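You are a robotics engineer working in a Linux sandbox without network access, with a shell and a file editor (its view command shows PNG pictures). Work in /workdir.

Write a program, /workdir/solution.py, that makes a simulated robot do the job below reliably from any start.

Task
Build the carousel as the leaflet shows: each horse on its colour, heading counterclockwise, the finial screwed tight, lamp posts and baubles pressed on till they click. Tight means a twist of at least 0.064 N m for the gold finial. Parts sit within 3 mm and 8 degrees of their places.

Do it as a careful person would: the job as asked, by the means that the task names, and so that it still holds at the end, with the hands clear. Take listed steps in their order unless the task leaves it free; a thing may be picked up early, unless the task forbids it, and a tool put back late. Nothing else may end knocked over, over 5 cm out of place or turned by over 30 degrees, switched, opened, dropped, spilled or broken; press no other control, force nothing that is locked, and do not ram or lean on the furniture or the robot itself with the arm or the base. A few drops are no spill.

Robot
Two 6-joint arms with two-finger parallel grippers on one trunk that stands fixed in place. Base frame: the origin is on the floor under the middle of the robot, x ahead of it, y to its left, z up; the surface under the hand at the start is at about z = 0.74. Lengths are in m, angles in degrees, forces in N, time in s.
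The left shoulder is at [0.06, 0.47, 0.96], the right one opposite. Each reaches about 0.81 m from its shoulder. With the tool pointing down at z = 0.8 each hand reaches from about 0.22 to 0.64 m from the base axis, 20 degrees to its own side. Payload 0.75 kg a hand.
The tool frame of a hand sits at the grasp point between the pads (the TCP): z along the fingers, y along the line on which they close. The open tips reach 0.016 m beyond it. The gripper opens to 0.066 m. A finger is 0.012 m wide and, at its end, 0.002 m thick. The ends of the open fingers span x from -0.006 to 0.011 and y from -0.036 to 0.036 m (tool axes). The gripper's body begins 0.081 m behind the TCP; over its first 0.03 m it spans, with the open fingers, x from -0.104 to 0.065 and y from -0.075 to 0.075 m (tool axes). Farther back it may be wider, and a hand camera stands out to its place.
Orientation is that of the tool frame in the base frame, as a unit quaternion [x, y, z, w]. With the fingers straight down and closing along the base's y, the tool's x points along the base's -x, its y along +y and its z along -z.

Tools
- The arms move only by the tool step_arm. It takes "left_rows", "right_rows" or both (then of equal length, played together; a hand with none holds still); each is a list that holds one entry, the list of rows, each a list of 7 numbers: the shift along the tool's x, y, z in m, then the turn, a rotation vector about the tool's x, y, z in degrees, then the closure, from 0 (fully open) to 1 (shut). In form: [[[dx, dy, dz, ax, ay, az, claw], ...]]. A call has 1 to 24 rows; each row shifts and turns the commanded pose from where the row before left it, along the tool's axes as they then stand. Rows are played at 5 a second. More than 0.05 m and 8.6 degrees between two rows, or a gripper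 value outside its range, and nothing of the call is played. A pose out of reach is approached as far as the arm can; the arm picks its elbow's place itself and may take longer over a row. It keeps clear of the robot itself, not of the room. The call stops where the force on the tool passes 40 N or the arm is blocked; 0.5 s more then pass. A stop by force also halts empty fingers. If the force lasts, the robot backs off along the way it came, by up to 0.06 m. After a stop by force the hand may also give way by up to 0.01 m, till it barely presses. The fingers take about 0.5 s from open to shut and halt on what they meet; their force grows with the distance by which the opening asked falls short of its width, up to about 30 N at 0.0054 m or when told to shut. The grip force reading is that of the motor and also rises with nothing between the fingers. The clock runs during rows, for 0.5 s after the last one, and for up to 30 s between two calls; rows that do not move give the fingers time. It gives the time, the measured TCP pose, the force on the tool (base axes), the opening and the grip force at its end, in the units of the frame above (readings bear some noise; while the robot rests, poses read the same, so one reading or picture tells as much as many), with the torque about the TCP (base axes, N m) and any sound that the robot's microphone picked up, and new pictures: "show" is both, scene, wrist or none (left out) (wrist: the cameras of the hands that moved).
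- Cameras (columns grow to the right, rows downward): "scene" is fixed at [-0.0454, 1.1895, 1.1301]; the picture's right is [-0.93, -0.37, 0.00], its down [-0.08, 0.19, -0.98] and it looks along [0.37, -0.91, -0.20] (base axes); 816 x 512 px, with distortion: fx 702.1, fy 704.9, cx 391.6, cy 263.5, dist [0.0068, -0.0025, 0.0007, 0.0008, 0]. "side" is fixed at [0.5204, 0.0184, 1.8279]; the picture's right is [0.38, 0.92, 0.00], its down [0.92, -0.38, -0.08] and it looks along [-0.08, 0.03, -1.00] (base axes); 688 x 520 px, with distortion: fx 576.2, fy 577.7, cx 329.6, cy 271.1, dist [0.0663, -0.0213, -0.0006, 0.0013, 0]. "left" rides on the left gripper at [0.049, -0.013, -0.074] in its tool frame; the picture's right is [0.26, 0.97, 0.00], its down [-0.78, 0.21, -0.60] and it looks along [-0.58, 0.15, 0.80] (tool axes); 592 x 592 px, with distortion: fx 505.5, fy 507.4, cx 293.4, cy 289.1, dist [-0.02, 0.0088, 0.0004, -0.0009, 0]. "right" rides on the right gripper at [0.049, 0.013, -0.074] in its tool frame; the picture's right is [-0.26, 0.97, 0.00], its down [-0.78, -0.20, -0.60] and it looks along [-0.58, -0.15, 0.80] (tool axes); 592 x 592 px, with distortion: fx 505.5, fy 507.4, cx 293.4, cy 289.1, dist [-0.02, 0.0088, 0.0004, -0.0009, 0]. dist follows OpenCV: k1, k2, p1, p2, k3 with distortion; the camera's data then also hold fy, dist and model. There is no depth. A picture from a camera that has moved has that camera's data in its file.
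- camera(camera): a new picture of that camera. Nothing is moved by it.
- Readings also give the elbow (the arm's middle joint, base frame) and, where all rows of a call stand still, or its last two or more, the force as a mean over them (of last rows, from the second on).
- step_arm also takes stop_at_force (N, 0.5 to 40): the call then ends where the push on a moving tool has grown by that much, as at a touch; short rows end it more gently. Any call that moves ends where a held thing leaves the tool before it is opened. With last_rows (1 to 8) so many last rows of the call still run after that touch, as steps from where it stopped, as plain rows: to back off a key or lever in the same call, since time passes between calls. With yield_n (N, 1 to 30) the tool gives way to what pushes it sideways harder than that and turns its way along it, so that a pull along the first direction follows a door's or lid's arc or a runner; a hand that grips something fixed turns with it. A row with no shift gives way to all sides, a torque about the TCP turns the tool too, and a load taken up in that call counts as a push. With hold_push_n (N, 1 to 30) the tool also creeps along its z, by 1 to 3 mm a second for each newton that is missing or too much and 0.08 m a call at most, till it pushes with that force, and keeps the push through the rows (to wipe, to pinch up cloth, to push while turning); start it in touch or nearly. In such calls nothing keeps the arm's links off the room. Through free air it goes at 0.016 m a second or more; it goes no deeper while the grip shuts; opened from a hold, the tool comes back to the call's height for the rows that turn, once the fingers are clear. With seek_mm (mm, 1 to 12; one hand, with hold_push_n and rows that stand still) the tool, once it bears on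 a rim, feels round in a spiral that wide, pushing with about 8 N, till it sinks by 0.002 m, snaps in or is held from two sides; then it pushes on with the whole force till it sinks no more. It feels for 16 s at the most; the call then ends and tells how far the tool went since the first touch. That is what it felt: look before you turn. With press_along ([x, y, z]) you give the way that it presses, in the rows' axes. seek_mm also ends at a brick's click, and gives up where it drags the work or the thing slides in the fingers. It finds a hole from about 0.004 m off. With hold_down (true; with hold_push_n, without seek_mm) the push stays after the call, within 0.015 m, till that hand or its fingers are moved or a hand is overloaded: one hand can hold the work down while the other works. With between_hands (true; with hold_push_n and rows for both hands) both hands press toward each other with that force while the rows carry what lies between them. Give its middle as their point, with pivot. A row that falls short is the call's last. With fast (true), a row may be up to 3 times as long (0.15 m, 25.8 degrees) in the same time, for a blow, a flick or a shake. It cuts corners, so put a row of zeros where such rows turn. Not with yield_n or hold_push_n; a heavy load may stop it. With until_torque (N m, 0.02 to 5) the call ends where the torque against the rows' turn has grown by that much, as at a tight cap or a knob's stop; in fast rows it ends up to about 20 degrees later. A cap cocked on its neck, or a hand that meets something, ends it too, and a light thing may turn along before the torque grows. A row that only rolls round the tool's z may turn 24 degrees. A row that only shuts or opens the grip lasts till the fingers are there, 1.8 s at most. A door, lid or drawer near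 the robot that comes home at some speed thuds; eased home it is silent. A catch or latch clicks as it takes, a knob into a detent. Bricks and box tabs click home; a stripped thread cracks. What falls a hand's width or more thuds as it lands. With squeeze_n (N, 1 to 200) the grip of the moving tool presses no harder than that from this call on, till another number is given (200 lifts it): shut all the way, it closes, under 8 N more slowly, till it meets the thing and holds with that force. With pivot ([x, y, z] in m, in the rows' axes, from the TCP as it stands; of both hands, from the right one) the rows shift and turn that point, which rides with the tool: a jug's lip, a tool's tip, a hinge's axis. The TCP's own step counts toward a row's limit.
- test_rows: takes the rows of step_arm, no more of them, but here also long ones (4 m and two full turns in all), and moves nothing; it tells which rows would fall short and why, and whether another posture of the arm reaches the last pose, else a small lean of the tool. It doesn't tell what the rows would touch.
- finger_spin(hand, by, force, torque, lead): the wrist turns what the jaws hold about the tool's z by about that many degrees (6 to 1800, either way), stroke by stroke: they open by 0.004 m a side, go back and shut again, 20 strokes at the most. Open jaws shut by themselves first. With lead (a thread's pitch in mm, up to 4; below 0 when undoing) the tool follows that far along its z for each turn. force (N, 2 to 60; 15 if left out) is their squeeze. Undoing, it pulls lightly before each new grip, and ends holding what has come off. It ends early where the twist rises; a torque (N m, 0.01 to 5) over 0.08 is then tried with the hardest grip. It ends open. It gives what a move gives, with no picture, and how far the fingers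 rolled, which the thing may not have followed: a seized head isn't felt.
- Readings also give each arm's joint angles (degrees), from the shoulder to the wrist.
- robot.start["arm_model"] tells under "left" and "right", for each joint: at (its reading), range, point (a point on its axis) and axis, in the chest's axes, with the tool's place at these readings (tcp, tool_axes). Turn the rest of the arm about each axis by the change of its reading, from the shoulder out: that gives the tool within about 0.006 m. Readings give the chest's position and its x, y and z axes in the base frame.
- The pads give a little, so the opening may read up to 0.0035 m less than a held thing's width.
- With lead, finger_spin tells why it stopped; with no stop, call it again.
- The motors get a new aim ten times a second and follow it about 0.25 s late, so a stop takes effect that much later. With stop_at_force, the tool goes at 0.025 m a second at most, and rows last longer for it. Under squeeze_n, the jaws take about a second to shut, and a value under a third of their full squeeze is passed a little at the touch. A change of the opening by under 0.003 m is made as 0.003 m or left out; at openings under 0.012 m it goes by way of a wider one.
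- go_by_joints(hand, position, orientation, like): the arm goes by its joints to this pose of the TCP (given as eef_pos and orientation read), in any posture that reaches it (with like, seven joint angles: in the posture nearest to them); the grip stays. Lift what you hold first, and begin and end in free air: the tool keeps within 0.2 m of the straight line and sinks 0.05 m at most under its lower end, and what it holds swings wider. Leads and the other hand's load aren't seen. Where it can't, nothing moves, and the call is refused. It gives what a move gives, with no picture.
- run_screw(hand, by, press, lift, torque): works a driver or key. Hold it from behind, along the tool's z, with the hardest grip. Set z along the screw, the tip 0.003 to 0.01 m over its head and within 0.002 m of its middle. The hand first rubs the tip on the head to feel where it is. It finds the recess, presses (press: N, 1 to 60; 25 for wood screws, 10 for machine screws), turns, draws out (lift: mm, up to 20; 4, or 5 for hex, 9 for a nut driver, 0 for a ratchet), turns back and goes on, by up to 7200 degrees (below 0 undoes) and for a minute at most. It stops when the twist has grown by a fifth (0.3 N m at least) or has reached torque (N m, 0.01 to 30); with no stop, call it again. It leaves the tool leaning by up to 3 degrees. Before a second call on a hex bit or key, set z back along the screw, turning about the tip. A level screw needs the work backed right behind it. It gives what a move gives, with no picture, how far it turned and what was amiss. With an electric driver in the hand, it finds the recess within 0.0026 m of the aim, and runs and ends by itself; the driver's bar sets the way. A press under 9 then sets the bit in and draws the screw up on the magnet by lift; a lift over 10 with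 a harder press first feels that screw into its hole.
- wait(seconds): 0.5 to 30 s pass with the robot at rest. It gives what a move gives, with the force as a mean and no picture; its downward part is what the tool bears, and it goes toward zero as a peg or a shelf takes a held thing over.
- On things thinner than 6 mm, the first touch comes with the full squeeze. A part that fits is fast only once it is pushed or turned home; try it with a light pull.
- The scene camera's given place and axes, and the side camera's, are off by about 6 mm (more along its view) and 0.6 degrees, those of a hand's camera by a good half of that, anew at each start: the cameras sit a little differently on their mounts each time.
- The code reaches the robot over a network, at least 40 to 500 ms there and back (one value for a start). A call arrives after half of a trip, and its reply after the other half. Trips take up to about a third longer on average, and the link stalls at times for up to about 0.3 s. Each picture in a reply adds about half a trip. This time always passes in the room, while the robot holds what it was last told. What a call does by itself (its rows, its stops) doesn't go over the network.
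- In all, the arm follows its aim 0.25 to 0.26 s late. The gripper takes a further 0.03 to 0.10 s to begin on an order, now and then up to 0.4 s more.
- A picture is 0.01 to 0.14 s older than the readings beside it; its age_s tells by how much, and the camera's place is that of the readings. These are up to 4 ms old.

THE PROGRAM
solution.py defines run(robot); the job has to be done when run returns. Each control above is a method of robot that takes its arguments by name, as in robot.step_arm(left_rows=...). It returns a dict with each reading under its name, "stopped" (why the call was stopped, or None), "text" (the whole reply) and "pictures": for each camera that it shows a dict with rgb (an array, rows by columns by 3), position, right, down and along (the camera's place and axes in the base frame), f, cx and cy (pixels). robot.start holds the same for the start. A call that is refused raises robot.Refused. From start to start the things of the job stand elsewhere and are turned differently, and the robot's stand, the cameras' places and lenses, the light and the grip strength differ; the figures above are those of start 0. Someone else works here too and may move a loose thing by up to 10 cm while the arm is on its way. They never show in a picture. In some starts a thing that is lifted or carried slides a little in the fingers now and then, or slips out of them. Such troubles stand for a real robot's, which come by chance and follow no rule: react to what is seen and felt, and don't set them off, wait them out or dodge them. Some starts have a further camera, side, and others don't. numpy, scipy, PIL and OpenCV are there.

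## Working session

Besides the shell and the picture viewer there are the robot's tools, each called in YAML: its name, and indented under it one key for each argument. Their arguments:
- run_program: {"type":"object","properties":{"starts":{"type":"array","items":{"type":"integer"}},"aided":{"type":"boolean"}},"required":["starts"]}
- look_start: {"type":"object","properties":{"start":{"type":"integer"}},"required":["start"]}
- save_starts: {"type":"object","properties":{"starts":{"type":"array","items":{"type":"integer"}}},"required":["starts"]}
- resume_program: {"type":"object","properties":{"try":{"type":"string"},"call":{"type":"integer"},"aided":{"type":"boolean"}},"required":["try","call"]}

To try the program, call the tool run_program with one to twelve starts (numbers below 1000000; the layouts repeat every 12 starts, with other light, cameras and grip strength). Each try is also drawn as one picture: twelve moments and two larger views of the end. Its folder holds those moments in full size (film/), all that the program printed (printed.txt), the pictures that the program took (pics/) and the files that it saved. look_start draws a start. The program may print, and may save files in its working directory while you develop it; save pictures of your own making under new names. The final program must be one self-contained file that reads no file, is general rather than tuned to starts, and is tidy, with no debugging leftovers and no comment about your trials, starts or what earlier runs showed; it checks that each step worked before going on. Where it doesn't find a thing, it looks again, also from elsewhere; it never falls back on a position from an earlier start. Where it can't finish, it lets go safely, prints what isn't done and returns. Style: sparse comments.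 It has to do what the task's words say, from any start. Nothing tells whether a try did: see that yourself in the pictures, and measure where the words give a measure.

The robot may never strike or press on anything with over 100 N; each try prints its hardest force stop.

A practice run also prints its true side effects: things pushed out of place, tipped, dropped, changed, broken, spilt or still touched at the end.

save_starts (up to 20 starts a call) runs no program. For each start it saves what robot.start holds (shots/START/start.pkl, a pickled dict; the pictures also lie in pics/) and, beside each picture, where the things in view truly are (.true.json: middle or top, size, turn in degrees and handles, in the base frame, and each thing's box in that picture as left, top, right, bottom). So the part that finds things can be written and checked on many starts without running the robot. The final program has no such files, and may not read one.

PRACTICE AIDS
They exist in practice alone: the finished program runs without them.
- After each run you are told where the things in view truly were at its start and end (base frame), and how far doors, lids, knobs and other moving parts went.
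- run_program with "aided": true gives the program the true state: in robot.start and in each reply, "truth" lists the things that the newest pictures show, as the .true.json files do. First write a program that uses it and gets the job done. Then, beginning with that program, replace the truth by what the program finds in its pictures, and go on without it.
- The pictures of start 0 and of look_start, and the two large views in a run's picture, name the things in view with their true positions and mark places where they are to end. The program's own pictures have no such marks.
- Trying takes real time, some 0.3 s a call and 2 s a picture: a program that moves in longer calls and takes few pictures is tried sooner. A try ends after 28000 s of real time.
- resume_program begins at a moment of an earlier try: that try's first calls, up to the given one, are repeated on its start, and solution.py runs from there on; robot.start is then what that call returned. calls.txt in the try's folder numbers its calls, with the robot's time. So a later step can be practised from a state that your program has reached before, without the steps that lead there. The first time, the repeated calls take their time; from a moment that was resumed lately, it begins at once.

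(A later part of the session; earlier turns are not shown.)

```bash
cd /workdir && cat src/10_core.py src/20_shapes.py src/30_vision.py
```

```text
"""Builds the toy carousel with both arms.

All poses are 4x4 matrices in the deck frame: origin in the middle of the carousel's deck, z up,
x toward the wind-up key. A part's own frame has its origin under its foot and z along its axis.
"""
import itertools

import cv2
import numpy as np
from scipy.sparse.csgraph import dijkstra
from scipy.spatial import cKDTree
from scipy.spatial.transform import Rotation

DEG = np.pi / 180
MM = 1e-3
X, Y, Z = 0, 1, 2
DOWN = np.array([0, 0, -1.0])
LOOSE, HELD, MISSING, FITTED = range(4)
RANDOM = np.random.default_rng(1)
norm = np.linalg.norm
inv = np.linalg.inv


class Trouble(Exception):
    """A step did not work out; it may be tried again."""


# ---------------------------------------------------------------- geometry

def turn(axis, angle):
    angle = np.asarray(angle, float)
    m = np.tile(np.eye(4), angle.shape + (1, 1))
    i, j = (axis + 1) % 3, (axis + 2) % 3
    m[..., i, i] = m[..., j, j] = np.cos(angle)
    m[..., j, i] = np.sin(angle)
    m[..., i, j] = -np.sin(angle)
    return m


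def shift(x=0.0, y=0.0, z=0.0):
    p = np.stack(np.broadcast_arrays(x, y, z), -1)
    m = np.tile(np.eye(4), p.shape[:-1] + (1, 1))
    m[..., :3, 3] = p
    return m


def raised(pose, height):
    return shift(z=height) @ pose


def upright(pose):
    return shift(*pose[:3, 3]) @ turn(Z, np.arctan2(pose[1, 0], pose[0, 0]))


def frame(rotation, position):
    m = shift(*position)
    m[:3, :3] = rotation
    return m


def twist(v):
    """The pose of a shift v[:3] and a rotation vector v[3:]."""
    return frame(Rotation.from_rotvec(v[3:]).as_matrix(), v[:3])


def untwist(m):
    return np.r_[m[:3, 3], Rotation.from_matrix(m[:3, :3]).as_rotvec()]


def nudged(m, v):
    """The pose m shifted by v[:3] and turned about its own origin by v[3:], both in outer axes."""
    return frame(Rotation.from_rotvec(v[3:]).as_matrix() @ m[:3, :3], m[:3, 3] + v[:3])


def gap(a, b):
    """The nudge that takes pose a to pose b."""
    rotation = Rotation.from_matrix(b[..., :3, :3] @ np.swapaxes(a[..., :3, :3], -1, -2))
    return np.concatenate([b[..., :3, 3] - a[..., :3, 3], rotation.as_rotvec()], -1)


def apply(m, points):
    return np.asarray(points) @ np.swapaxes(m[..., :3, :3], -1, -2) + m[..., None, :3, 3]


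def unit(v):
    return v / (norm(v, axis=-1, keepdims=True) + 1e-12)


def wrap(angle, period=2 * np.pi):
    return (angle + period / 2) % period - period / 2


def between(a, b):
    """The shortest rotation vector that takes direction a to direction b."""
    axis = np.cross(a, b)
    return unit(axis) * np.arctan2(norm(axis), np.dot(a, b))


def combos(*ranges):
    return np.array(list(itertools.product(*ranges)), float).T


# ---------------------------------------------------------------- shapes (given in mm)

WOOD, GREY, GOLD, WHITE, PURPLE, TEAL, PINK, BLACK, PALE, OTHER, HOLE = range(11)
TABLE_Z, TRAY_Z = -50 * MM, -38 * MM
TRAY_LOW, TRAY_HIGH = np.array([-105, -329]) * MM, np.array([125, 329]) * MM
DECK_RADIUS = 79 * MM
TRAY_SOCKETS, SOCKET_DEPTH = combos((5, -60), (-140, -225, -295)).T * MM, 7 * MM
TRAY_PEGS = [(80, y) for y in (-130, -180, -230, -280)] + [(102, y) for y in (139, 191, 243, 295)] + [(-15, 295)]
PATCHES = (PURPLE, WHITE, PINK, TEAL)


def placed(m, faces):
    return [(apply(m, corners), colour) for corners, colour in faces]


def lathe(profile, sides=24):
    """Faces of a turned body. Rows are (radius, height[, colours of the band that ends there])."""
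    a = np.arange(sides + 1) * 2 * np.pi / sides
    rings = [np.c_[r * np.cos(a), r * np.sin(a), np.full(sides + 1, z)] for r, z, *_ in profile]
    faces, colours = [], None
    for row, low, high in zip(profile[1:], rings, rings[1:]):
        colours = row[2:] or colours
        for k in range(sides):
            faces.append((np.array([low[k], low[k + 1], high[k + 1], high[k]]), colours[k * len(colours) // sides]))
    return faces


def decal(outline, z, colour):
    return [(np.c_[outline, np.full(len(outline), z)], colour)]


def hull(low, high, colour):
    """Faces of the body between two counterclockwise convex outlines."""
    low, high = np.array(low, float), np.array(high, float)
    walls = [np.array([low[k - 1], low[k], high[k], high[k - 1]]) for k in range(len(low))]
    return [(corners, colour) for corners in walls + [low[::-1], high]]


def prism(outline, z0, z1, colour):
    return hull(decal(outline, z0, colour)[0][0], decal(outline, z1, colour)[0][0], colour)


def oblong(x0, x1, y0, y1):
    return [(x0, y0), (x1, y0), (x1, y1), (x0, y1)]


def square(half):
    return oblong(-half, half, -half, half)


def disc(radius, sides=16):
    a = np.arange(sides) * 2 * np.pi / sides
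    return radius * np.c_[np.cos(a), np.sin(a)]


def slab(outline, y0, y1, colour):
    """A side outline (x, z) drawn out along y."""
    return placed(turn(X, np.pi / 2), prism(outline, -y1, -y0, colour))


class Shape:
    """A triangle mesh with its edges and an even sprinkle of surface points."""

    def __init__(self, faces, spacing=3.0):
        fans = [((c[0], c[k], c[k + 1]), colour) for c, colour in faces for k in range(1, len(c) - 1)]
        corners = np.array([f[0] for f in fans]) * MM
        across = np.cross(corners[:, 1] - corners[:, 0], corners[:, 2] - corners[:, 0])
        real = norm(across, axis=1) > 1e-10
        self.corners, self.normals = corners[real], unit(across[real])
        self.colours = np.array([f[1] for f in fans])[real]
        users = {}
        for index, triangle in enumerate(np.round(self.corners, 6)):
            for k in range(3):
                users.setdefault(tuple(sorted((tuple(triangle[k - 1]), tuple(triangle[k])))), []).append(index)
        self.edges = np.array(list(users))
        self.sides = np.array([(u[0], u[-1]) for u in users.values()])
        a, b = self.sides.T
        self.creased = (self.normals[a] * self.normals[b]).sum(1) < 0.6
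        self.marked = (a == b) | (self.colours[a] != self.colours[b])
        area = norm(across[real], axis=1) / 2
        rng = np.random.default_rng(0)
        count = int(6 * area.sum() / (spacing * MM) ** 2) + 300
        owner = rng.choice(len(area), count, p=area / area.sum())
        points = (rng.dirichlet(np.ones(3), count)[:, :, None] * self.corners[owner]).sum(1)
        keep = np.unique(np.floor(points / (spacing * MM)), axis=0, return_index=True)[1]
        keep = rng.permutation(keep)
        self.points, self.owner = points[keep], owner[keep]
        self.vertices = np.unique(np.round(self.corners.reshape(-1, 3), 6), axis=0)
        self.middle = (self.vertices.min(0) + self.vertices.max(0)) / 2
        self.radius = norm(self.vertices - self.middle, axis=1).max()


def post_shape():
    return Shape(lathe([(0, 0), (2.2, 0, HOLE), (6.8, 0, GOLD), (6.8, 8), (2.3, 12), (2.3, 27), (6.5, 29, WHITE),
                        (6.5, 40), (6.8, 40.05, GOLD), (6.8, 41.5), (1, 45.7), (0, 46)]), 2)


def bauble_shape():
    return Shape(lathe([(0, 0), (2.2, 0, HOLE), (7, 0, PURPLE), (7, 9), (7.8, 11.3), (8.15, 14), (7.1, 18),
                        (4.7, 20.9), (0, 22.6)]), 2)


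def finial_shape():
    return Shape(lathe([(0, 0), (2.7, 0, HOLE), (11.9, 0, GOLD), (11.9, 12), (4, 16), (7.8, 20), (7.8, 24), (3.9, 29),
                        (0.7, 35), (0, 35)]), 2)


def barrel_faces(colour):
    return lathe([(0, 10), (16.1, 10, colour), (17.05, 11), (17.05, 11.9), (17.2, 11.95, GOLD), (17.2, 15.05),
                  (17.05, 15.1, colour), (17.05, 44.9), (17.2, 44.95, GOLD), (17.2, 48.1), (17.05, 48.15, colour),
                  (17.05, 49.1), (16.1, 50.1), (0, 50.1)], 32)


def key_faces(colour):
    """The square tenon of a column, and the lower one's socket."""
    tenon = hull(np.c_[square(6.5), [0] * 4], np.c_[square(8), [1.5] * 4], PALE)[:5] + prism(square(8), 1.5, 10, PALE)[:4]
    return tenon + (decal(square(8.4), 50.15, HOLE) if colour == TEAL else [])


def column_shape(colour):
    rod = lathe([(2.9, 50), (2.9, 103, GOLD), (2, 104), (0, 104)], 12) if colour == WHITE else []
    return Shape(barrel_faces(colour) + key_faces(colour) + rod, 2.5)


def horse_shape(colour):
    faces = prism(oblong(-8, 8, -4.9, 4.9), 0, 10.3, GOLD)
    faces += lathe([(1.95, 10.3), (1.95, 44, GOLD)], 10) + lathe([(1.95, 58), (1.95, 88, GOLD), (0, 88)], 10)
    faces += slab([(-15.3, 43.3), (12.4, 43.2), (13.3, 50), (5, 57.4), (-12.5, 57.2), (-17, 54)], -6, 6, colour)
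    faces += slab([(4, 56), (13.3, 50), (17.6, 63), (16.7, 70.6), (14, 72), (9.6, 65.6)], -6, 6, colour)
    faces += slab([(16.6, 63), (23, 59.5), (25.4, 62), (18.7, 70.3), (15, 70)], -6, 6, colour)
    faces += slab(oblong(-6.5, 3.6, 50, 58), -6.5, 6.5, GOLD)
    faces += slab([(3.6, 58), (7, 58), (12, 71), (9.9, 71), (5.4, 65)], -2, 2, GOLD)
    faces += slab([(-24.9, 44.7), (-17.7, 52.4), (-16, 55.7), (-21, 56.3), (-24.8, 51.8)], -2, 2, GOLD)
    for y0, y1 in ((-6, -2.2), (2.2, 6)):
        faces += slab([(-19.8, 31), (-13.2, 37.3), (-9.4, 45), (-14.5, 46), (-22.4, 31.6)], y0, y1, colour)
        faces += slab([(8.2, 44), (15.3, 37.8), (19.7, 37.6), (12.7, 47)], y0, y1, colour)
        faces += slab([(12.4, 30.8), (14.8, 30), (19.7, 37.6), (15.3, 37.8)], y0, y1, colour)
    return Shape(faces, 2.5)


def canopy_shape():
    stripes = (PINK, WHITE) * 8
    faces = lathe([(0, 0), (72.5, 0, OTHER), (72.5, 6, *stripes), (75.1, 7.3, GOLD), (75, 8.9), (72.9, 9.4),
                   (15, 30, *stripes), (15, 46, WHITE), (3.35, 46), (0, 46, HOLE)], 48)
    for k in range(4):
        faces += placed(turn(Z, k * 90 * DEG) @ shift(54), lathe(
            [(7.9, 13), (7.9, 21.7, WHITE), (1.9, 21.7), (1.9, 26.5, GOLD), (0, 26.5)], 12))
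    return Shape(faces, 3.5)


def deck_shape():
    faces = lathe([(79, -38), (77.5, -8, OTHER), (79, -8), (79, -5.8), (77.8, -5.8), (77.8, 0), (0, 0, WOOD)], 64)
    faces += decal(square(8.4), 0.05, HOLE) + prism(oblong(80, 100, -11, 11), -26, -12, OTHER)
    for k, colour in enumerate(PATCHES):
        faces += placed(turn(Z, k * 90 * DEG), decal([(60, -16), (60, 16), (48, 27), (36, 16), (36, -16)], 0.03, colour)
                        + decal(oblong(42.65, 53.35, -8.35, 8.35), 0.06, HOLE)
                        + placed(shift(47, 47), lathe([(1.9, 0), (1.9, 5.3, GOLD), (0, 5.3)], 12)))
    return Shape(faces, 4)


def tray_shape():
    (x0, y0), (x1, y1) = TRAY_LOW / MM, TRAY_HIGH / MM
    faces = decal(oblong(x0, x1, y0, y1), -38, GREY) + prism(oblong(x0, x1, y0, y1), -50, -38, OTHER)[:4]
    for x in (5, -60):
        faces += decal(oblong(x - 8.4, x + 8.4, -303.4, -286.6), -37.95, HOLE)
        for y in (-140, -225):
            faces += decal(oblong(x - 5.35, x + 5.35, y - 8.35, y + 8.35), -37.95, HOLE)
    for x, y in TRAY_PEGS:
        faces += placed(shift(x, y, -38), lathe([(1.8, 0), (1.8, 4, OTHER), (0, 4)], 8))
    return Shape(faces, 30)


def finger_shape(side):
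    """A finger in tool axes, shut; side is +1 or -1 for the one on that side of y."""
    sections = [(16, -3.5, 8.5, 0, 2), (-20, -13, 15, 4, 17), (-50, -25, 27, 7.5, 26), (-72, -20, 20, 8, 27)]
    rings = [np.c_[oblong(x0, x1, *sorted((side * y0, side * y1))), np.full(4, z)] for z, x0, x1, y0, y1 in sections]
    return Shape([face for high, low in zip(rings, rings[1:]) for face in hull(low, high, BLACK)], 4)


DECK, TRAY, BARREL = deck_shape(), tray_shape(), Shape(barrel_faces(OTHER))
FINGER, FINGER_MATE = finger_shape(1), finger_shape(-1)

# ---------------------------------------------------------------- pictures

# Colour and its share, then middle and spread of log(r/g), log(b/g) and log brightness, with the tray as neutral grey.
SHADES = np.array([
    (WOOD, 0.75, 0.15, -0.28, 0.58, 0.03, 0.035, 0.12),
    (WOOD, 0.25, 0.17, -0.31, 0.25, 0.03, 0.04, 0.3),
    (GREY, 0.8, 0, 0, 0.03, 0.025, 0.025, 0.15),
    (GREY, 0.2, 0.02, -0.02, -0.3, 0.03, 0.035, 0.2),
    (GOLD, 0.12, 0.12, -0.55, 0.6, 0.08, 0.15, 0.15),
    (GOLD, 0.55, 0.29, -0.8, 0.2, 0.05, 0.12, 0.3),
    (GOLD, 0.33, 0.4, -1, 0.05, 0.07, 0.18, 0.3),
    (WHITE, 0.35, 0.04, -0.16, 0.62, 0.03, 0.04, 0.15),
    (WHITE, 0.4, 0.01, -0.05, 0.65, 0.03, 0.04, 0.13),
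    (WHITE, 0.25, 0.08, -0.16, 0.2, 0.05, 0.06, 0.25),
    (PURPLE, 1, 0.31, 0.55, 0.2, 0.06, 0.1, 0.35),
    (TEAL, 1, -0.7, -0.1, 0.1, 0.25, 0.05, 0.35),
    (PINK, 1, 0.62, 0.2, 0.45, 0.1, 0.08, 0.3),
    (BLACK, 1, 0.08, -0.11, -0.95, 0.06, 0.06, 0.3),
])
WOOD_TINT = np.array([0.56, 0.4, 0.12])
HUE_BINS, LIGHT_BINS = 0.25 * np.sinh(np.linspace(-2.7, 2, 70)), np.linspace(-1.8, 1, 26)


def colour_odds():
    """The odds of each colour for every bin of the three features."""
    features = combos(HUE_BINS, HUE_BINS, LIGHT_BINS).T
    odds = np.zeros((HOLE + 1, len(features)), np.float32)
    for colour, share, *row in SHADES:
        off = (((features - row[:3]) / row[3:]) ** 2).sum(1)
        odds[int(colour)] += share * (1 + off / 8) ** -5.5 / np.prod(row[3:])
    odds[OTHER] += 0.5
    odds /= odds.sum(0)
    odds[PALE] = odds[WHITE] + odds[GREY]
    return odds


ODDS = colour_odds()


def cast(origin, rays, scene):
    """For each ray: distance, colour and index of the first of the scene's (shape, pose) pairs that it meets."""
    far = np.full(len(rays), np.inf)
    colour, which = np.full(len(rays), -1), np.full(len(rays), -1)
    for index, (shape, pose) in enumerate(scene):
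        eye, own = (origin - pose[:3, 3]) @ pose[:3, :3], rays @ pose[:3, :3]
        near = np.flatnonzero(norm(np.cross(own, shape.middle - eye), axis=1) < shape.radius)
        corners = shape.corners - eye
        front = (corners[:, 0] * shape.normals).sum(1) < -1e-9
        if not len(near) or not front.any():
            continue
        a, b, c = corners[front].transpose(1, 0, 2)
        volume = (a * np.cross(b, c)).sum(1, keepdims=True)
        u, v, w = (np.float32(own[near]) @ np.float32(np.cross(p, q) / volume).T for p, q in ((b, c), (c, a), (a, b)))
        closeness = np.where(np.minimum(np.minimum(u, v), w) >= -1e-4, u + v + w, 0)
        first = closeness.argmax(1)
        distance = 1 / (closeness[np.arange(len(near)), first] + 1e-9)
        nearer = distance < np.minimum(far[near], 10)
        hit = near[nearer]
        far[hit], colour[hit], which[hit] = distance[nearer], shape.colours[front][first[nearer]], index
    return far, colour, which


def ground(points):
    """Height of the table, the tray or the deck under these points."""
    x, y = points[..., 0], points[..., 1]
    on_tray = (x > TRAY_LOW[0]) & (x < TRAY_HIGH[0]) & (y > TRAY_LOW[1]) & (y < TRAY_HIGH[1])
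    return np.where(x * x + y * y < DECK_RADIUS ** 2, 0, np.where(on_tray, TRAY_Z, TABLE_Z))


class View:
    """One picture, freed of distortion, with the pose of its camera."""

    def __init__(self, picture):
        self.focal = np.array([picture["f"], picture.get("fy", picture["f"])])
        self.centre = np.array([picture["cx"], picture["cy"]])
        lens = np.array([[self.focal[0], 0, self.centre[0]], [0, self.focal[1], self.centre[1]], [0, 0, 1]])
        self.rgb = cv2.undistort(picture["rgb"], lens, np.array(picture.get("dist", np.zeros(5)), float))
        self.size = np.array(self.rgb.shape[1::-1])
        u, _, vt = np.linalg.svd(np.c_[picture["right"], picture["down"], picture["along"]])
        self.read = frame(u @ vt, picture["position"])
        self.pose = self.read
        self.shades = self.covered = None
        self.screens = []

    def project(self, points):
        local = (points - self.pose[:3, 3]) @ self.pose[:3, :3]
        return local[..., :2] / np.maximum(local[..., 2:], 1e-3) * self.focal + self.centre

    def rays(self, pixels):
        flat = (np.asarray(pixels, float) - self.centre) / self.focal
        return unit(np.concatenate([flat, np.ones(flat.shape[:-1] + (1,))], -1)) @ self.pose[:3, :3].T

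    def on_level(self, pixels, z):
        rays = self.rays(pixels)
        return self.pose[:3, 3] + rays * (z - self.pose[2, 3]) / np.minimum(rays[..., 2:], -1e-3)

    def holds(self, pixels, margin=2):
        return ((pixels > margin) & (pixels < self.size - 1 - margin)).all(-1)

    def white_point(self):
        """Log colour of the tray in this picture's light, judged from the tray and table in view."""
        pixels = combos(range(8, self.size[0], 10), range(8, self.size[1], 10)).T.astype(int)
        shade = np.log(self.rgb[pixels[:, 1], pixels[:, 0]] + 6.0)
        points = self.on_level(pixels, TRAY_Z)
        bare = (np.abs(points[:, :2] - (-0.05, 0)) < (0.24, 0.55)).all(1) & (shade.max(1) > 4.2)
        warmth = shade[:, 0] - shade[:, 2]
        tray = bare & (ground(points) == TRAY_Z) & (warmth < 0.25) & (norm(points[:, :2], axis=1) > 0.1)
        table = bare & (ground(points) == TABLE_Z) & (warmth > 0.25) & (shade[:, 0] < np.log(256))
        votes = np.r_[shade[tray], shade[table] - WOOD_TINT]
        return np.median(votes, 0) if len(votes) > 150 else None

    def features(self, white):
        shade = np.log(cv2.GaussianBlur(np.float32(self.rgb), (0, 0), 0.8) + 6) - np.float32(white)
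        return np.dstack([shade[..., 0] - shade[..., 1], shade[..., 2] - shade[..., 1], shade.max(2)])

    def classify(self, white):
        bins = [np.searchsorted((edges[1:] + edges[:-1]) / 2, feature)
                for edges, feature in zip((HUE_BINS, HUE_BINS, LIGHT_BINS), np.moveaxis(self.features(white), 2, 0))]
        self.shades = np.int32((bins[0] * len(HUE_BINS) + bins[1]) * len(LIGHT_BINS) + bins[2])

    def index(self, pixels):
        index = np.clip(pixels + 0.5, 0, self.size - 1).astype(int)
        return index[..., 1], index[..., 0]

    def share(self, pixels, colours):
        """How surely each pixel has the given colour."""
        return ODDS[colours, self.shades[self.index(pixels)]]

    def cover(self, things):
        """Marks where these (shape, pose) pairs and the fingers stand in the picture."""
        self.covered = np.zeros(self.rgb.shape[:2], np.uint8)
        for shape, pose in [*things, *self.screens]:
            corners = apply(pose, shape.corners)
            facing = ((self.pose[:3, 3] - corners[:, 0]) * (shape.normals @ pose[:3, :3].T)).sum(1) > 0
            ahead = ((corners - self.pose[:3, 3]) @ self.pose[:3, 2]).max(1) > 0.01
            if self.holds(self.project(corners), -200).any():
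                for triangle in np.int32(np.clip(self.project(corners[facing & ahead]), -3e4, 3e4)):
                    cv2.fillConvexPoly(self.covered, triangle, 1)
        self.covered = cv2.dilate(self.covered, np.ones((3, 3), np.uint8))

    def shows(self, pixels):
        return self.holds(pixels) & (self.covered[self.index(pixels)] == 0)

    def outline(self, shape, pose, others=(), pitch=5):
        """Points on the visible edges of a shape: place, picture normal and the colours behind and ahead."""
        eye = self.pose[:3, 3]
        facing = (((eye - pose[:3, 3]) @ pose[:3, :3] - shape.corners[:, 0]) * shape.normals).sum(1) > 0
        a, b = facing[shape.sides.T]
        ends = apply(pose, shape.edges[(a != b) | (a & shape.marked)].reshape(-1, 3)).reshape(-1, 2, 3)
        ends = ends[((ends - eye) @ self.pose[:3, 2] > 0.01).any(1)]
        reach = np.maximum(norm(ends.mean(1) - eye, axis=1), 0.03)
        across = norm(np.cross(ends[:, 1] - ends[:, 0], unit(ends.mean(1) - eye)), axis=1)
        marks = np.r_[0, np.cumsum(across / reach * self.focal[0])]
        along = np.arange(pitch / 2, marks[-1], max(pitch, marks[-1] / 700))
        edge = np.searchsorted(marks, along) - 1
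        step = ends[edge, 1] - ends[edge, 0]
        points = ends[edge, 0] + step * ((along - marks[edge]) / np.diff(marks)[edge])[:, None]
        pixels = self.project(points)
        tangents = unit(self.project(points + unit(step) * 1e-4) - pixels)
        normals = tangents[:, ::-1] * (1, -1)
        inside = self.holds(pixels, 5)
        points, pixels, normals = points[inside], pixels[inside], normals[inside]
        scene = [(shape, pose), *others, *self.screens]
        rays = self.rays(np.r_[pixels - 1.2 * normals, pixels + 1.2 * normals])
        far, colour, which = (v.reshape(2, -1) for v in cast(eye, rays, scene))
        depth = norm(points - eye, axis=1)
        own = (which == 0) & (np.abs(far - depth) < 0.004 + 0.012 * depth)
        clear = (far > depth - 0.002) | own
        keep = own.any(0) & clear.all(0) & (colour[0] != colour[1])
        colour = np.where((which == 0) | (colour == colour[::-1]), colour, -1)
        keep &= ((colour >= 0) & (colour != OTHER)).any(0)
        return points[keep], normals[keep], colour[:, keep]

    def match(self, points, normals, colours, reach):
        """Looks along each normal for the edge; gives its pixel and a weight from 0 to 1."""
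        steps = np.arange(-reach - 4, reach + 4.1)
        pixels = self.project(points)
        line = pixels[:, None] + normals[:, None] * steps[:, None]
        aside = normals[:, None, ::-1] * (1, -1)
        profile = np.log(6 + sum(cv2.remap(self.rgb, np.float32(line + k * aside), None, cv2.INTER_LINEAR)
                                 / 3 for k in (-1.2, 0, 1.2)))
        linear = np.exp(profile)
        slope = linear[:, 2:] - linear[:, :-2]
        slope = norm(slope, axis=2) + norm(slope - slope.mean(2, keepdims=True), axis=2)
        strength = slope[:, 3:-3]

        def sides(values):
            n = len(steps) - 8
            return ((values[:, 1:1 + n] + values[:, 2:2 + n]) / 2, (values[:, 6:6 + n] + values[:, 7:7 + n]) / 2)

        fit = np.zeros_like(strength)
        light = sides(profile.mean(2))
        for side, colour in enumerate(colours):
            found = sides(self.share(line, np.maximum(colour, 0)[:, None]))
            contrast = np.where((colour == HOLE)[:, None], np.clip(3 * (light[1 - side] - light[side]), 0, 1),
                                found[side] * (1 - found[1 - side]))
            fit = np.maximum(fit, contrast * ((colour >= 0) & (colour != OTHER))[:, None])
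        dark = np.maximum(*sides(self.share(line, BLACK))) * ~np.isin(colours, (BLACK, HOLE, OTHER)).any(0)[:, None]
        peak = (strength >= slope[:, 2:-4]) & (strength > slope[:, 4:-2]) & self.holds(line[:, 4:-4])
        merit = peak * (0.08 + 0.92 * fit) * (1 - 0.9 * dark) * np.minimum(strength / 25, 1)
        best = (merit * np.sqrt(strength) * np.exp(-0.7 * (steps[4:-4] / reach) ** 2)).argmax(1)
        rows = np.arange(len(points))
        before, top, after = (slope[rows, best + 3 + k] for k in (-1, 0, 1))
        offset = steps[best + 4] + np.clip(0.5 * (before - after) / (before - 2 * top + after - 1e-6), -1, 1)
        return pixels + normals * offset[:, None], merit[rows, best]

    def slopes(self, points, normals, about):
        """How far each point moves along its picture normal per nudge of its body about a point."""
        local = (points - self.pose[:3, 3]) @ self.pose[:3, :3]
        pull = normals * self.focal / local[:, 2:]
        pull = np.c_[pull, -(pull * local[:, :2]).sum(1) / local[:, 2]] @ self.pose[:3, :3].T
        return np.c_[pull, np.cross(points - about, pull)]

    def evidence(self, shape, pose, others, reach, about, pitch=5):
        """Normal equations for a nudge of the shape, and how many of its edge points were seen and met."""
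        points, normals, colours = self.outline(shape, pose, others, pitch)
        if len(points) < 4:
            return np.zeros((0, 6)), np.zeros(0), np.zeros(0)
        found, weight = self.match(points, normals, colours, reach)
        return self.slopes(points, normals, about), ((found - self.project(points)) * normals).sum(1), weight


def solve(slopes, offsets, weights, stiffness, pull, reach):
    """Robust least squares for a nudge; the prior has this stiffness and wants the nudge `pull`."""
    nudge, noise = np.zeros(6), max(0.5, reach / 5)
    for scale in (4, 2.5, 1.5, 1):
        w = weights / (1 + ((offsets - slopes @ nudge) / (noise * scale)) ** 2) ** 2 / noise ** 2 / 4
        firmness = slopes.T @ (w[:, None] * slopes) + stiffness
        nudge = np.linalg.solve(firmness, slopes.T @ (w * offsets) + stiffness @ pull)
    return nudge, firmness


def fit_shape(shape, pose, views, prior, others=(), reaches=(8, 5, 3, 2)):
    """Fits a pose to the edges in the views. prior(pose) gives a stiffness and the nudge that it wants.

    Returns the pose, the share of edge points that were met, their number, and the pose's stiffness."""
    for reach in reaches:
        about = apply(pose, shape.middle[None])[0]
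        slopes, offsets, weights = (np.concatenate(v) for v in zip(*(
            view.evidence(shape, pose, others, reach, about) for view in views)))
        nudge, firmness = solve(slopes, offsets, weights, *prior(pose), reach)
        pose = shift(*about) @ twist(nudge) @ shift(*-about) @ pose
    met = np.minimum(2 * weights, 1) / (1 + ((offsets - slopes @ nudge) / 1.2) ** 4)
    return pose, met.sum() / (len(met) + 3), len(met), firmness
```

```bash
cd /workdir && cat src/40_arm.py src/50_room.py src/60_deck.py
```

```text
# ---------------------------------------------------------------- arms

UPPER_ARM, FOREARM, HAND = np.array([0.06, 0, 0.3]), 0.3, 0.1997
JOINT_LOW = np.array([-175, -104, 2, -175, -105, -175]) * DEG
JOINT_HIGH = np.array([175, 70, 178, 175, 126, 175]) * DEG
FULL_OPENING = 66 * MM
FRICTION = np.array([0.26, 0.85, 0.42, 0.15, 0.18, 0.3]) * DEG
COMPLIANCE = np.array([0.38, 0.29, 0.25, 0.5, 0.34, 1.75]) * DEG
JITTER = np.array([0.08, 0.2, 0.25, 0.3, 0.25, 0.3]) * DEG
RUNWAY, RUNWAY_TILTS = 9 * MM, combos(*[(-2, -1, 0, 1, 2)] * 3).T * DEG
SHOULDER = np.eye(6)[1]
PARKED = np.array([0, -17, 110, 0, 85, 0]) * DEG
WORKPLACE = shift(0.52, 0, 0.79)
# Spread of the joint zeros, of the camera on its bracket and of the shoulder's place beside the deck.
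ERROR_SPREAD = np.r_[[2.5 * DEG] * 6, [3.5 * MM] * 3, [0.4 * DEG] * 3, 0.05, 0.05, 0.012, 0.7 * DEG, 0.7 * DEG, 3 * DEG]
READING_SPREAD = np.r_[[0.15 * MM] * 3, [0.045 * DEG] * 3]


def links(q):
    """Frames of the upper arm, the forearm and the tool, seen from the shoulder."""
    q = np.moveaxis(q, -1, 0)
    upper = turn(Z, q[0]) @ turn(Y, q[1])
    fore = upper @ shift(*UPPER_ARM) @ turn(Y, q[2])
    return upper, fore, fore @ shift(z=FOREARM) @ turn(Z, q[3]) @ turn(Y, q[4]) @ turn(Z, q[5]) @ shift(z=HAND)


def angles(tool, near=None):
    """The joint angles of tool poses seen from the shoulder, with the wrist posture nearest to `near`."""
    wrist = tool[..., :3, 3] - HAND * tool[..., :3, 2]
    span, upper = norm(wrist, axis=-1), norm(UPPER_ARM)
    waist = np.arctan2(wrist[..., 1], wrist[..., 0])
    slope = np.arccos(wrist[..., 2] / span)
    lift = slope - np.arccos(np.clip((upper ** 2 + span ** 2 - FOREARM ** 2) / (2 * upper * span), -1, 1))
    droop = slope + np.arccos(np.clip((FOREARM ** 2 + span ** 2 - upper ** 2) / (2 * FOREARM * span), -1, 1))
    lift = lift - np.arctan2(UPPER_ARM[0], UPPER_ARM[2])
    rest = turn(Y, -droop) @ turn(Z, -waist) @ tool
    q = np.stack([waist, lift, droop - lift, np.arctan2(rest[..., 1, 2], rest[..., 0, 2]),
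                  np.arccos(np.clip(rest[..., 2, 2], -1, 1)), np.arctan2(rest[..., 2, 1], -rest[..., 2, 0])], -1)
    flipped = wrap(q * (1, 1, 1, 1, -1, 1) + (0, 0, 0, np.pi, 0, np.pi))
    if near is None:
        flip = np.abs(q[..., 3]) > 110 * DEG
    else:
        flip = np.abs(wrap(flipped - near)).sum(-1) < np.abs(wrap(q - near)).sum(-1)
    return np.where(flip[..., None], flipped, q)


def sag(q):
    """How far the soft joints hang beyond their command under the arm's own weight."""
    upper, fore, tool = links(q)
    hand = 0.1 * tool[..., :3, 2] - 0.03 * tool[..., :3, 0]
    outward = np.stack([np.cos(q[..., 0]), np.sin(q[..., 0]), 0 * q[..., 0]], -1)
    elbow, forearm, reach = ((v * outward).sum(-1) for v in (fore[..., :3, 3], FOREARM * fore[..., :3, 2], hand))
    moment = np.cross(hand, (0, 0, -1))
    pitch = (fore @ turn(Z, q[..., 3]))[..., :3, 1]
    return DEG * np.stack([0 * elbow, 3.8 * elbow + 1.5 * forearm + 0.5 * reach, 1.9 * forearm + 1.5 * reach,
                           4 * (moment * fore[..., :3, 2]).sum(-1), 2.5 * (moment * pitch).sum(-1),
                           5 * (moment * tool[..., :3, 2]).sum(-1)], -1)


def jacobian(q, point):
    """Shift and turn of a point on the tool (in tool axes) per radian of each joint."""
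    poses = links(q + 1e-6 * np.eye(7, 6, -1))[2] @ shift(*point)
    return np.array([gap(poses[0], pose) for pose in poses[1:]]).T / 1e-6


def strain(q):
    """A cost for awkward postures, infinite where the arm cannot work."""
    room = np.minimum(q - JOINT_LOW, JOINT_HIGH - q).min(-1) / DEG
    bend, pitch = q[..., 2] / DEG, np.abs(q[..., 4]) / DEG
    cost = sum(most * np.clip((soft - value) / (soft - hard), 0, None) ** 2 + np.where(value < hard, np.inf, 0)
               for value, hard, soft, most in ((room, 5, 14, 1), (bend, 29, 52, 1.5), (pitch, 13, 40, 3)))
    return cost + np.where(np.abs(q[..., 0]) > 100 * DEG, np.inf, 0)


class Arm:
    """One arm: its calibration against the deck and its moves. Joint angles q are as read."""

    def __init__(self, robot, side):
        self.robot, self.side = robot, side
        sign = 1 if side == "right" else -1
        self.signs = np.array([sign, 1, 1, sign, 1, sign])
        self.shoulder = shift(*np.add(robot.start["chest position"], robot.start["arm_model"][side]["point"][1]))
        self.whites, self.sounds = [], []
        self.note(robot.start)
        self.aim, self.bias, self.claw = self.q - sag(self.q), np.zeros(6), 0.0
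        self.command = links(self.aim)[2]
        self.bracket = inv(self.shoulder @ links(self.q)[2]) @ View(robot.start["pictures"][side]).read
        self.stand = inv(WORKPLACE) @ self.shoulder
        self.errors, self.sightings = np.zeros(18), []
        self.part = self.hold = self.run = None

    def note(self, reply):
        def read(name):
            return np.array(reply[f"{self.side}_{name}"], float)

        tool = frame(Rotation.from_quat(read("orientation")).as_matrix(), read("eef_pos"))
        self.q = angles(inv(self.shoulder) @ tool, np.delete(read("joint angles"), 2) * DEG * self.signs)
        self.wrench, self.opening = np.r_[read("contact_force"), read("moment")], float(read("opening"))
        self.reply = reply
        self.sounds += [str(reply["heard"])] if reply.get("heard") else []

    @property
    def base(self):
        return self.stand @ twist(self.errors[12:])

    @property
    def mount(self):
        return self.bracket @ twist(self.errors[6:12])

    def tool(self, q=None):
        return self.base @ links((self.q if q is None else q) + self.errors[:6])[2]

    def held(self):
        return self.tool() @ self.hold

    def joints(self, tool, near=None):
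        return angles(inv(self.base) @ tool, near) - self.errors[:6]

    def cameras(self, q, errors):
        return self.stand @ twist(errors[12:]) @ links(q + errors[:6])[2] @ self.bracket @ twist(errors[6:12])

    def calibrate(self, q, camera, firmness):
        """Takes in one more measured camera pose and fits the arm's errors to all of them."""
        spread = inv(firmness) + np.diag(READING_SPREAD ** 2)
        self.sightings.append((q, camera, np.linalg.cholesky(inv(spread)).T))
        qs, cameras, weights = (np.array(v) for v in zip(*self.sightings))

        def misses(errors):
            return (weights @ gap(cameras, self.cameras(qs, errors))[..., None])[..., 0]

        trust = np.ones(len(qs))
        for _ in range(5):
            now = misses(self.errors)
            slopes = np.stack([misses(self.errors + step) - now for step in 1e-5 * np.diag(ERROR_SPREAD)], -1) / 1e-5
            slopes, now = (slopes * trust[:, None, None]).reshape(-1, 18), (now * trust[:, None]).ravel()
            self.errors = self.errors - ERROR_SPREAD * np.linalg.solve(
                slopes.T @ slopes + np.eye(18), slopes.T @ now + self.errors / ERROR_SPREAD)
            trust = 1 / np.sqrt(1 + (misses(self.errors) ** 2).sum(1) / 40)
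        return norm(misses(self.errors)[-1])

    def swing(self, q):
        """Goes by the joints, straight to this posture; False if the robot refuses."""
        aim = q - sag(q) + FRICTION * np.clip((q - self.q) / FRICTION, -1, 1)
        tool = self.shoulder @ links(aim)[2]
        try:
            self.note(self.robot.go_by_joints(hand=self.side, position=tool[:3, 3].tolist(),
                                              orientation=Rotation.from_matrix(tool[:3, :3]).as_quat().tolist(),
                                              like=np.insert(aim * self.signs / DEG, 2, 0).tolist()))
        except self.robot.Refused:
            return False
        self.aim, self.command, self.bias = aim, links(aim)[2], np.zeros(6)
        self.take_stock()
        return True

    def take_stock(self, stop_expected=False):
        """Raises Trouble if the last move lost the part or was stopped."""
        stop, part = self.reply["stopped"], self.part
        if stop:
            self.aim, self.command = self.q, links(self.q)[2]
        if part and (self.opening < MM or "left the tool" in str(stop)):
            self.release(self.held(), MISSING)
            raise Trouble(f"the {part.kind.name} slipped out of the hand")
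        if stop and not stop_expected:
            raise Trouble(f"the {self.side} arm was stopped")

    def release(self, pose, state):
        self.part.pose, self.part.state = pose, state
        self.part = self.hold = None

    def play(self, aims, opening=None, **options):
        """Plays these commanded postures, one a row."""
        if opening is not None:
            self.claw = float(np.clip(1 - opening / FULL_OPENING, 0, 1))
        path = [self.aim]
        for aim in aims:
            if np.abs(aim - path[-1]).max() > 60 * DEG:
                raise Trouble(f"the {self.side} arm cannot follow that path")
            for pieces in itertools.count(1):
                postures = np.linspace(path[-1], aim, pieces + 1)
                steps = gap(links(postures[:-1])[2], links(postures[1:])[2])
                if (norm(steps.reshape(-1, 2, 3), axis=2) < (0.045, 8.3 * DEG)).all():
                    break
            path += list(postures[1:])
        for first in range(1, len(path), 24):
            rows = []
            for self.aim in path[first:first + 24]:
                step = untwist(inv(self.command) @ links(self.aim)[2])
                shifted, turned = step[:3].round(4), (step[3:] / DEG).round(2)
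                self.command = self.command @ twist(np.r_[shifted, turned * DEG])
                rows.append([*shifted.tolist(), *turned.tolist(), self.claw])
            self.note(self.robot.step_arm(**{f"{self.side}_rows": [rows]}, **options))
            self.take_stock("until_torque" in options)
            if self.reply["stopped"]:
                break

    def rest(self, rows=1, opening=None, **options):
        self.play([self.aim] * rows, opening, **options)

    def course(self, tools, pace):
        """Commands that take the tool straight through these poses, allowing for sag and friction."""
        aims, start, q = [], self.tool(), self.q
        drag = np.clip((self.aim - self.bias - q + sag(q)) / FRICTION, -1, 1)
        for tool in tools:
            step = gap(start, tool)
            count = int(max(norm(step[:3]) / pace, norm(step[3:]) / (7.7 * DEG))) + 1
            for share in np.arange(1, count + 1) / count:
                before, q = q, self.joints(nudged(start, step * share), q)
                drag = np.clip(drag + (q - before) / (0.06 * DEG), -1, 1)
                aims.append(q - sag(q) + FRICTION * drag + self.bias)
            start = tool
        return aims

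    def glide(self, *tools, pace=0.02, **options):
        self.play(self.course(tools, pace), **options)

    def slacken(self, **options):
        """Takes all push off the tool."""
        self.play([self.q - sag(self.q)], **options)

    def motions(self, point):
        """How a point of the tool moves per radian of each joint."""
        return self.base[:3, :3] @ jacobian(self.q + self.errors[:6], point)[:3]

    def give(self, force, point):
        """The change of command that makes a point of the tool push with this force."""
        return COMPLIANCE * (force @ self.motions(point))

    def land(self, tool, **options):
        """Rises and comes down on this pose with every joint sliding, so that friction acts alike each time."""
        q, drag = self.joints(tool, self.q), FRICTION * np.sign(self.run)
        here, there = self.q - sag(self.q) - drag, q - sag(q) + self.bias
        top = there - drag - 2 * self.run
        end = there + drag
        self.play([here, here - self.run / 2, top, top, end - 1.5 * self.run, end - self.run, end, end], **options)

    def poise(self, tool, point, tolerance, tries=4):
        """Lands on a pose in free air till a point of the tool is near enough, learning how far the joints fall short."""
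        q, place = self.joints(tool, self.q), tool @ shift(*point)
        tops = [nudged(place, np.r_[0, 0, RUNWAY, tilt]) for tilt in RUNWAY_TILTS]
        runs = q - self.joints(np.array(tops) @ shift(*-point), q)
        self.run = runs[((np.abs(runs) / JITTER).min(1) - np.abs(runs).max(1) // (8 * DEG)).argmax()]
        for attempt in range(tries):
            self.land(tool)
            self.bias = self.bias + (q - self.q) / (1.2 + attempt)
            if norm(apply(self.tool(), [point])[0] - place[:3, 3]) < tolerance:
                break

    def lift(self, height, **options):
        """Goes straight up, drawing in where the arm would be stretched too far."""
        tool = raised(self.tool(), height)
        inward = unit(np.r_[(self.base - tool)[:2, 3], 0])
        tools = shift(*np.outer(inward, np.arange(0, height, 3 * MM))) @ tool
        self.glide(tools[np.argmax(self.joints(tools, self.q)[:, 2] + self.errors[2] > 22 * DEG)], **options)

    def locate(self, view):
        """Gives a view of this arm its camera's pose and the fingers that stand in it."""
        tool = self.tool(view.q)
        view.pose = tool @ self.mount
        view.screens = [(FINGER, tool @ shift(y=view.opening / 2)), (FINGER_MATE, tool @ shift(y=-view.opening / 2))]

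    def look(self):
        self.rest(show="wrist")
        view = View(self.reply["pictures"][self.side])
        view.arm, view.q, view.opening = self, self.q, self.opening
        self.locate(view)
        white = view.white_point()
        if white is not None and self.part is None:
            self.whites.append(white)
        view.classify(np.median(self.whites or [(4.9, 4.85, 4.8)], 0))
        return view

# ---------------------------------------------------------------- room to move

CELL = 1.5 * MM
CORNER = np.array([-0.45, -0.8])
FLOOR_PLAN = CORNER + CELL * np.moveaxis(np.mgrid[:600, :1068], 0, -1)
TRAVEL_MARGINS = np.array([3, 10, 20]) * MM
JOINT_WEIGHTS = np.array([1, 1, 0.8, 0.35, 0.35, 0.2])


def hand_points():
    """Points on a fingertip, on the rest of that finger and on the hand's body, in tool axes."""
    body = prism(oblong(-20, 22, -77, 77), -98, -72, BLACK) + prism(oblong(20, 64, -25, 25), -93, -69, BLACK)
    body += prism(oblong(-113, -65, -22, 22), -134, -98, BLACK) + prism(oblong(-65, 20, -25, 25), -130, -90, BLACK)
    body += lathe([(38, -240), (38, -130, BLACK)], 12)
    tip = np.r_[FINGER.vertices, FINGER.points]
    finger = np.r_[FINGER.vertices, Shape([(c / MM, BLACK) for c in FINGER.corners], 9).points]
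    return tip[tip[:, 2] > -8 * MM], finger[finger[:, 2] <= -8 * MM], Shape(body, 15)


TIP_POINTS, FINGER_POINTS, BODY = hand_points()
BODY_POINTS = BODY.points
SLEEVE = Shape(lathe([(0, 0), (40, 0, BLACK), (40, 330), (0, 330)], 8), 22)


def limbs(arm):
    """The (shape, pose) pairs of an arm from the elbow on."""
    _, fore, tool = (arm.base @ link for link in links(arm.q + arm.errors[:6]))
    return [(FINGER, tool @ shift(y=arm.opening / 2)), (FINGER_MATE, tool @ shift(y=-arm.opening / 2)), (BODY, tool),
            (SLEEVE, fore)]


def burden(arm):
    return [(arm.part.shape, arm.tool() @ arm.hold)] if arm.part else []


def cells(points):
    return np.clip(((points[..., :2] - CORNER) / CELL + 0.5).astype(int), 0, np.array(FLOOR_PLAN.shape[:2]) - 1)


def stamp(heights, shape, pose):
    """Raises the height map to cover a shape."""
    points = apply(pose, np.r_[shape.points, shape.vertices])
    np.maximum.at(heights, tuple(cells(points).T), points[:, 2])


class Terrain:
    """A height map of everything that the hands must stay clear of, and the things that hang above it."""

    def __init__(self, heights, things=(), hanging=()):
        self.heights, self.widened = heights.copy(), {}
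        for shape, pose in things:
            stamp(self.heights, shape, pose)
        self.hanging = hanging and cKDTree(np.concatenate([apply(pose, shape.points[:600]) for shape, pose in hanging]))

    def height(self, points, margin):
        size = 2 * round(margin / CELL) + 1
        if size not in self.widened:
            self.widened[size] = cv2.dilate(self.heights, cv2.getStructuringElement(cv2.MORPH_ELLIPSE, (size, size)))
        index = cells(points)
        return self.widened[size][index[..., 0], index[..., 1]]

    def headroom(self, poses, points, margin):
        """For each pose, the least height of its points over all that lies within the margin of them."""
        rooms = [np.zeros(0)]
        for first in range(0, len(poses), 400):
            placed_points = apply(np.float32(poses[first:first + 400]), np.float32(points))
            rooms.append((placed_points[..., 2] - self.height(placed_points, margin)).min(1))
        return np.concatenate(rooms)

    def clears(self, tools, opening, extra=0.0):
        """Whether the hand is free at each of these poses; extra widens its margins."""
        free = np.ones(len(tools), bool)
        for points, margin, lift in ((TIP_POINTS, 1.5 * MM, -1.5 * MM), (FINGER_POINTS, 3 * MM, 0)):
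            points = points + (0, opening / 2, 0)
            free[free] = self.headroom(tools[free], np.r_[points, points * (1, -1, 1)], margin + extra) > lift
        free[free] = self.headroom(tools[free], BODY_POINTS, 9 * MM + extra) > 5 * MM + extra
        return free

    def passes(self, arm, postures, margin):
        """Whether the hand and its load keep this far from everything in each posture."""
        fingers = np.r_[FINGER.vertices, FINGER_POINTS] + (0, arm.opening / 2, 0)
        points = np.r_[fingers, fingers * (1, -1, 1), BODY_POINTS]
        if arm.part:
            points = np.r_[points, apply(arm.hold, arm.part.shape.points[:400])]
        tools = arm.tool(postures)
        free = (self.headroom(tools, points, margin) > margin) & self.spares(arm, postures)
        if self.hanging:
            sleeves = arm.base @ links(postures[free] + arm.errors[:6])[1]
            limb = np.concatenate([apply(tools[free], points[::2]), apply(sleeves, SLEEVE.points)], 1)
            free[free] = np.isinf(self.hanging.query(limb, distance_upper_bound=margin + 12 * MM)[0]).all(1)
        return free

    def spares(self, arm, postures):
        """Whether the forearm is free in each posture."""
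        return self.headroom(arm.base @ links(postures + arm.errors[:6])[1], SLEEVE.points, 15 * MM) > 5 * MM


def detours(arm, q):
    """Postures above and behind this one."""
    lifted = q - np.array([6, 14, 26])[:, None] * DEG * SHOULDER
    backed = arm.joints(shift(z=np.array([0.01, 0.04, 0.06])) @ arm.tool(q) @ shift(z=np.array([-0.04, -0.04, -0.1])), q)
    return np.r_[lifted, backed, [np.r_[q[0], PARKED[1:5], q[5]]]]


def travel(arm, goal, terrain):
    """Takes the arm to a posture by its joints, round what is in the way."""
    def level(postures):
        return sum(terrain.passes(arm, postures, margin) for margin in TRAVEL_MARGINS)

    def blocked(a, b):
        path = np.linspace(a, b, 3 + int(norm((b - a) * JOINT_WEIGHTS) / (1.2 * DEG)))
        from_ends = norm(arm.tool(path)[:, None, :3, 3] - arm.tool(ends)[:, :3, 3], axis=2)
        needed = np.minimum((end_levels + np.maximum(from_ends // (20 * MM) - 1, -0.5)).min(1), len(TRAVEL_MARGINS))
        return (level(path) < np.floor(needed)).any()

    ends = np.array([arm.q, goal])
    end_levels = level(ends)
    nodes = np.r_[detours(arm, arm.q), detours(arm, goal)]
    share = RANDOM.uniform(0, 1, (80, 1))
    scatter = RANDOM.normal((0, -12, 0, 0, 0, 0), (14, 14, 20, 25, 25, 25), (80, 6)) * DEG
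    nodes = np.r_[nodes, share * arm.q + (1 - share) * goal + scatter]
    nodes = nodes[np.isfinite(strain(nodes + arm.errors[:6]))]
    nodes = np.r_[ends, nodes[terrain.passes(arm, nodes, TRAVEL_MARGINS[-1])]]
    lengths = norm((nodes - nodes[:, None]) * JOINT_WEIGHTS, axis=2) + 20 * DEG
    here, checked, refusals = 0, set(), 0
    for _ in range(300):
        costs, onward = dijkstra(lengths, indices=1, return_predecessors=True)
        if not np.isfinite(costs[here]):
            break
        route = [here]
        while route[-1] != 1:
            route.append(onward[route[-1]])
        a, b = next((leg for leg in zip(route, route[1:]) if leg not in checked), route[:2])
        if (a, b) not in checked:
            checked.add((a, b))
            if not blocked(nodes[a], nodes[b]):
                continue
        elif swing_far(arm, nodes[b]):
            if b == 1:
                return
            here = b
            continue
        elif (refusals := refusals + 1) > 3:
            break
        lengths[a, b] = lengths[b, a] = np.inf
    raise Trouble(f"the {arm.side} arm finds no free way")


def swing_far(arm, goal, depth=2):
    """Swings to a posture, by halves where the robot refuses the whole way."""
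    return arm.swing(goal) or depth > 0 and swing_far(arm, (arm.q + goal) / 2, depth - 1) and swing_far(
        arm, goal, depth - 1)


def viewpoints(arm, target, distances, terrain, margin):
    """Postures from which the arm's camera faces the target: the postures, their lines of sight and costs."""
    azimuth, lean, spin, distance = combos(range(0, 360, 30), (8, 22, 36, 50, 64), range(0, 360, 30), distances)
    cameras = turn(Z, azimuth * DEG) @ turn(Y, np.pi - lean * DEG) @ turn(Z, spin * DEG) @ arm.mount
    cameras[:, :3, 3] = target - cameras[:, :3, 2] * distance[:, None]
    q = arm.joints(cameras @ inv(arm.mount))
    cost = strain(q + arm.errors[:6])
    good = np.isfinite(cost)
    good[good] = terrain.passes(arm, q[good], margin)
    return q[good], cameras[good, :3, 2], cost[good]

# ---------------------------------------------------------------- finding the deck

def deck_pattern(yaw, step):
    """Weights for the colours of the deck's top as seen from above, turned by yaw."""
    xy = np.moveaxis(np.mgrid[-26:27, -26:27], 0, -1).reshape(-1, 2) * step
    eye = np.array([0, 0, 2.0])
    colour = cast(eye, unit(np.c_[xy, 0 * xy[:, 0]] - eye), [(DECK, turn(Z, yaw))])[1].reshape(53, 53)
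    top = (colour >= 0) & (colour != HOLE)
    return {c: np.float32((colour == c) / (colour == c).sum() - (c != WOOD) * 2 * (top & (colour != c)) / top.sum())
            for c in (WOOD, PURPLE, TEAL, PINK)}


def spot_deck(view, span, yaws, step=3 * MM):
    """Where the deck's colours fit best, as a pose, or None."""
    half = round(span / step) + 26
    xy = np.moveaxis(np.mgrid[-half:half + 1, -half:half + 1], 0, -1) * step
    pixels = view.project(np.dstack([xy, 0 * xy[..., 0]]))
    maps = {c: np.float32(view.share(pixels, c) * view.holds(pixels)) for c in (WOOD, PURPLE, TEAL, PINK)}
    best, pose = 1.7, None
    for yaw in yaws:
        score = sum(cv2.matchTemplate(maps[c], weights, cv2.TM_CCORR) for c, weights in deck_pattern(yaw, step).items())
        if score.max() > best:
            i, j = np.unravel_index(score.argmax(), score.shape)
            best, pose = score.max(), shift(*xy[i + 26, j + 26]) @ turn(Z, yaw)
    return pose


def sight_deck(view, guess=None, others=()):
    """Measures the camera's pose against the deck and adds it to the arm's calibration."""
    start = np.eye(4) if guess is None else guess
    stiffness = np.diag(np.repeat([1 / 0.02, 1 / (4 * DEG)], 3) ** 2)
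    reaches = (4, 3, 2) if guess is None else (14, 10, 7, 5, 3, 2, 2)
    pose, met, count, firmness = fit_shape(DECK, start, [view], lambda p: (stiffness, gap(p, start)), others, reaches)
    if met < 0.55 or met * count < 40:
        return None
    camera = inv(pose) @ view.pose
    lever = np.eye(6)
    lever[:3, 3:] = -np.cross(camera[:3, 3] - DECK.middle, np.eye(3))
    return camera, lever.T @ (firmness - 0.9 * stiffness) @ lever
```

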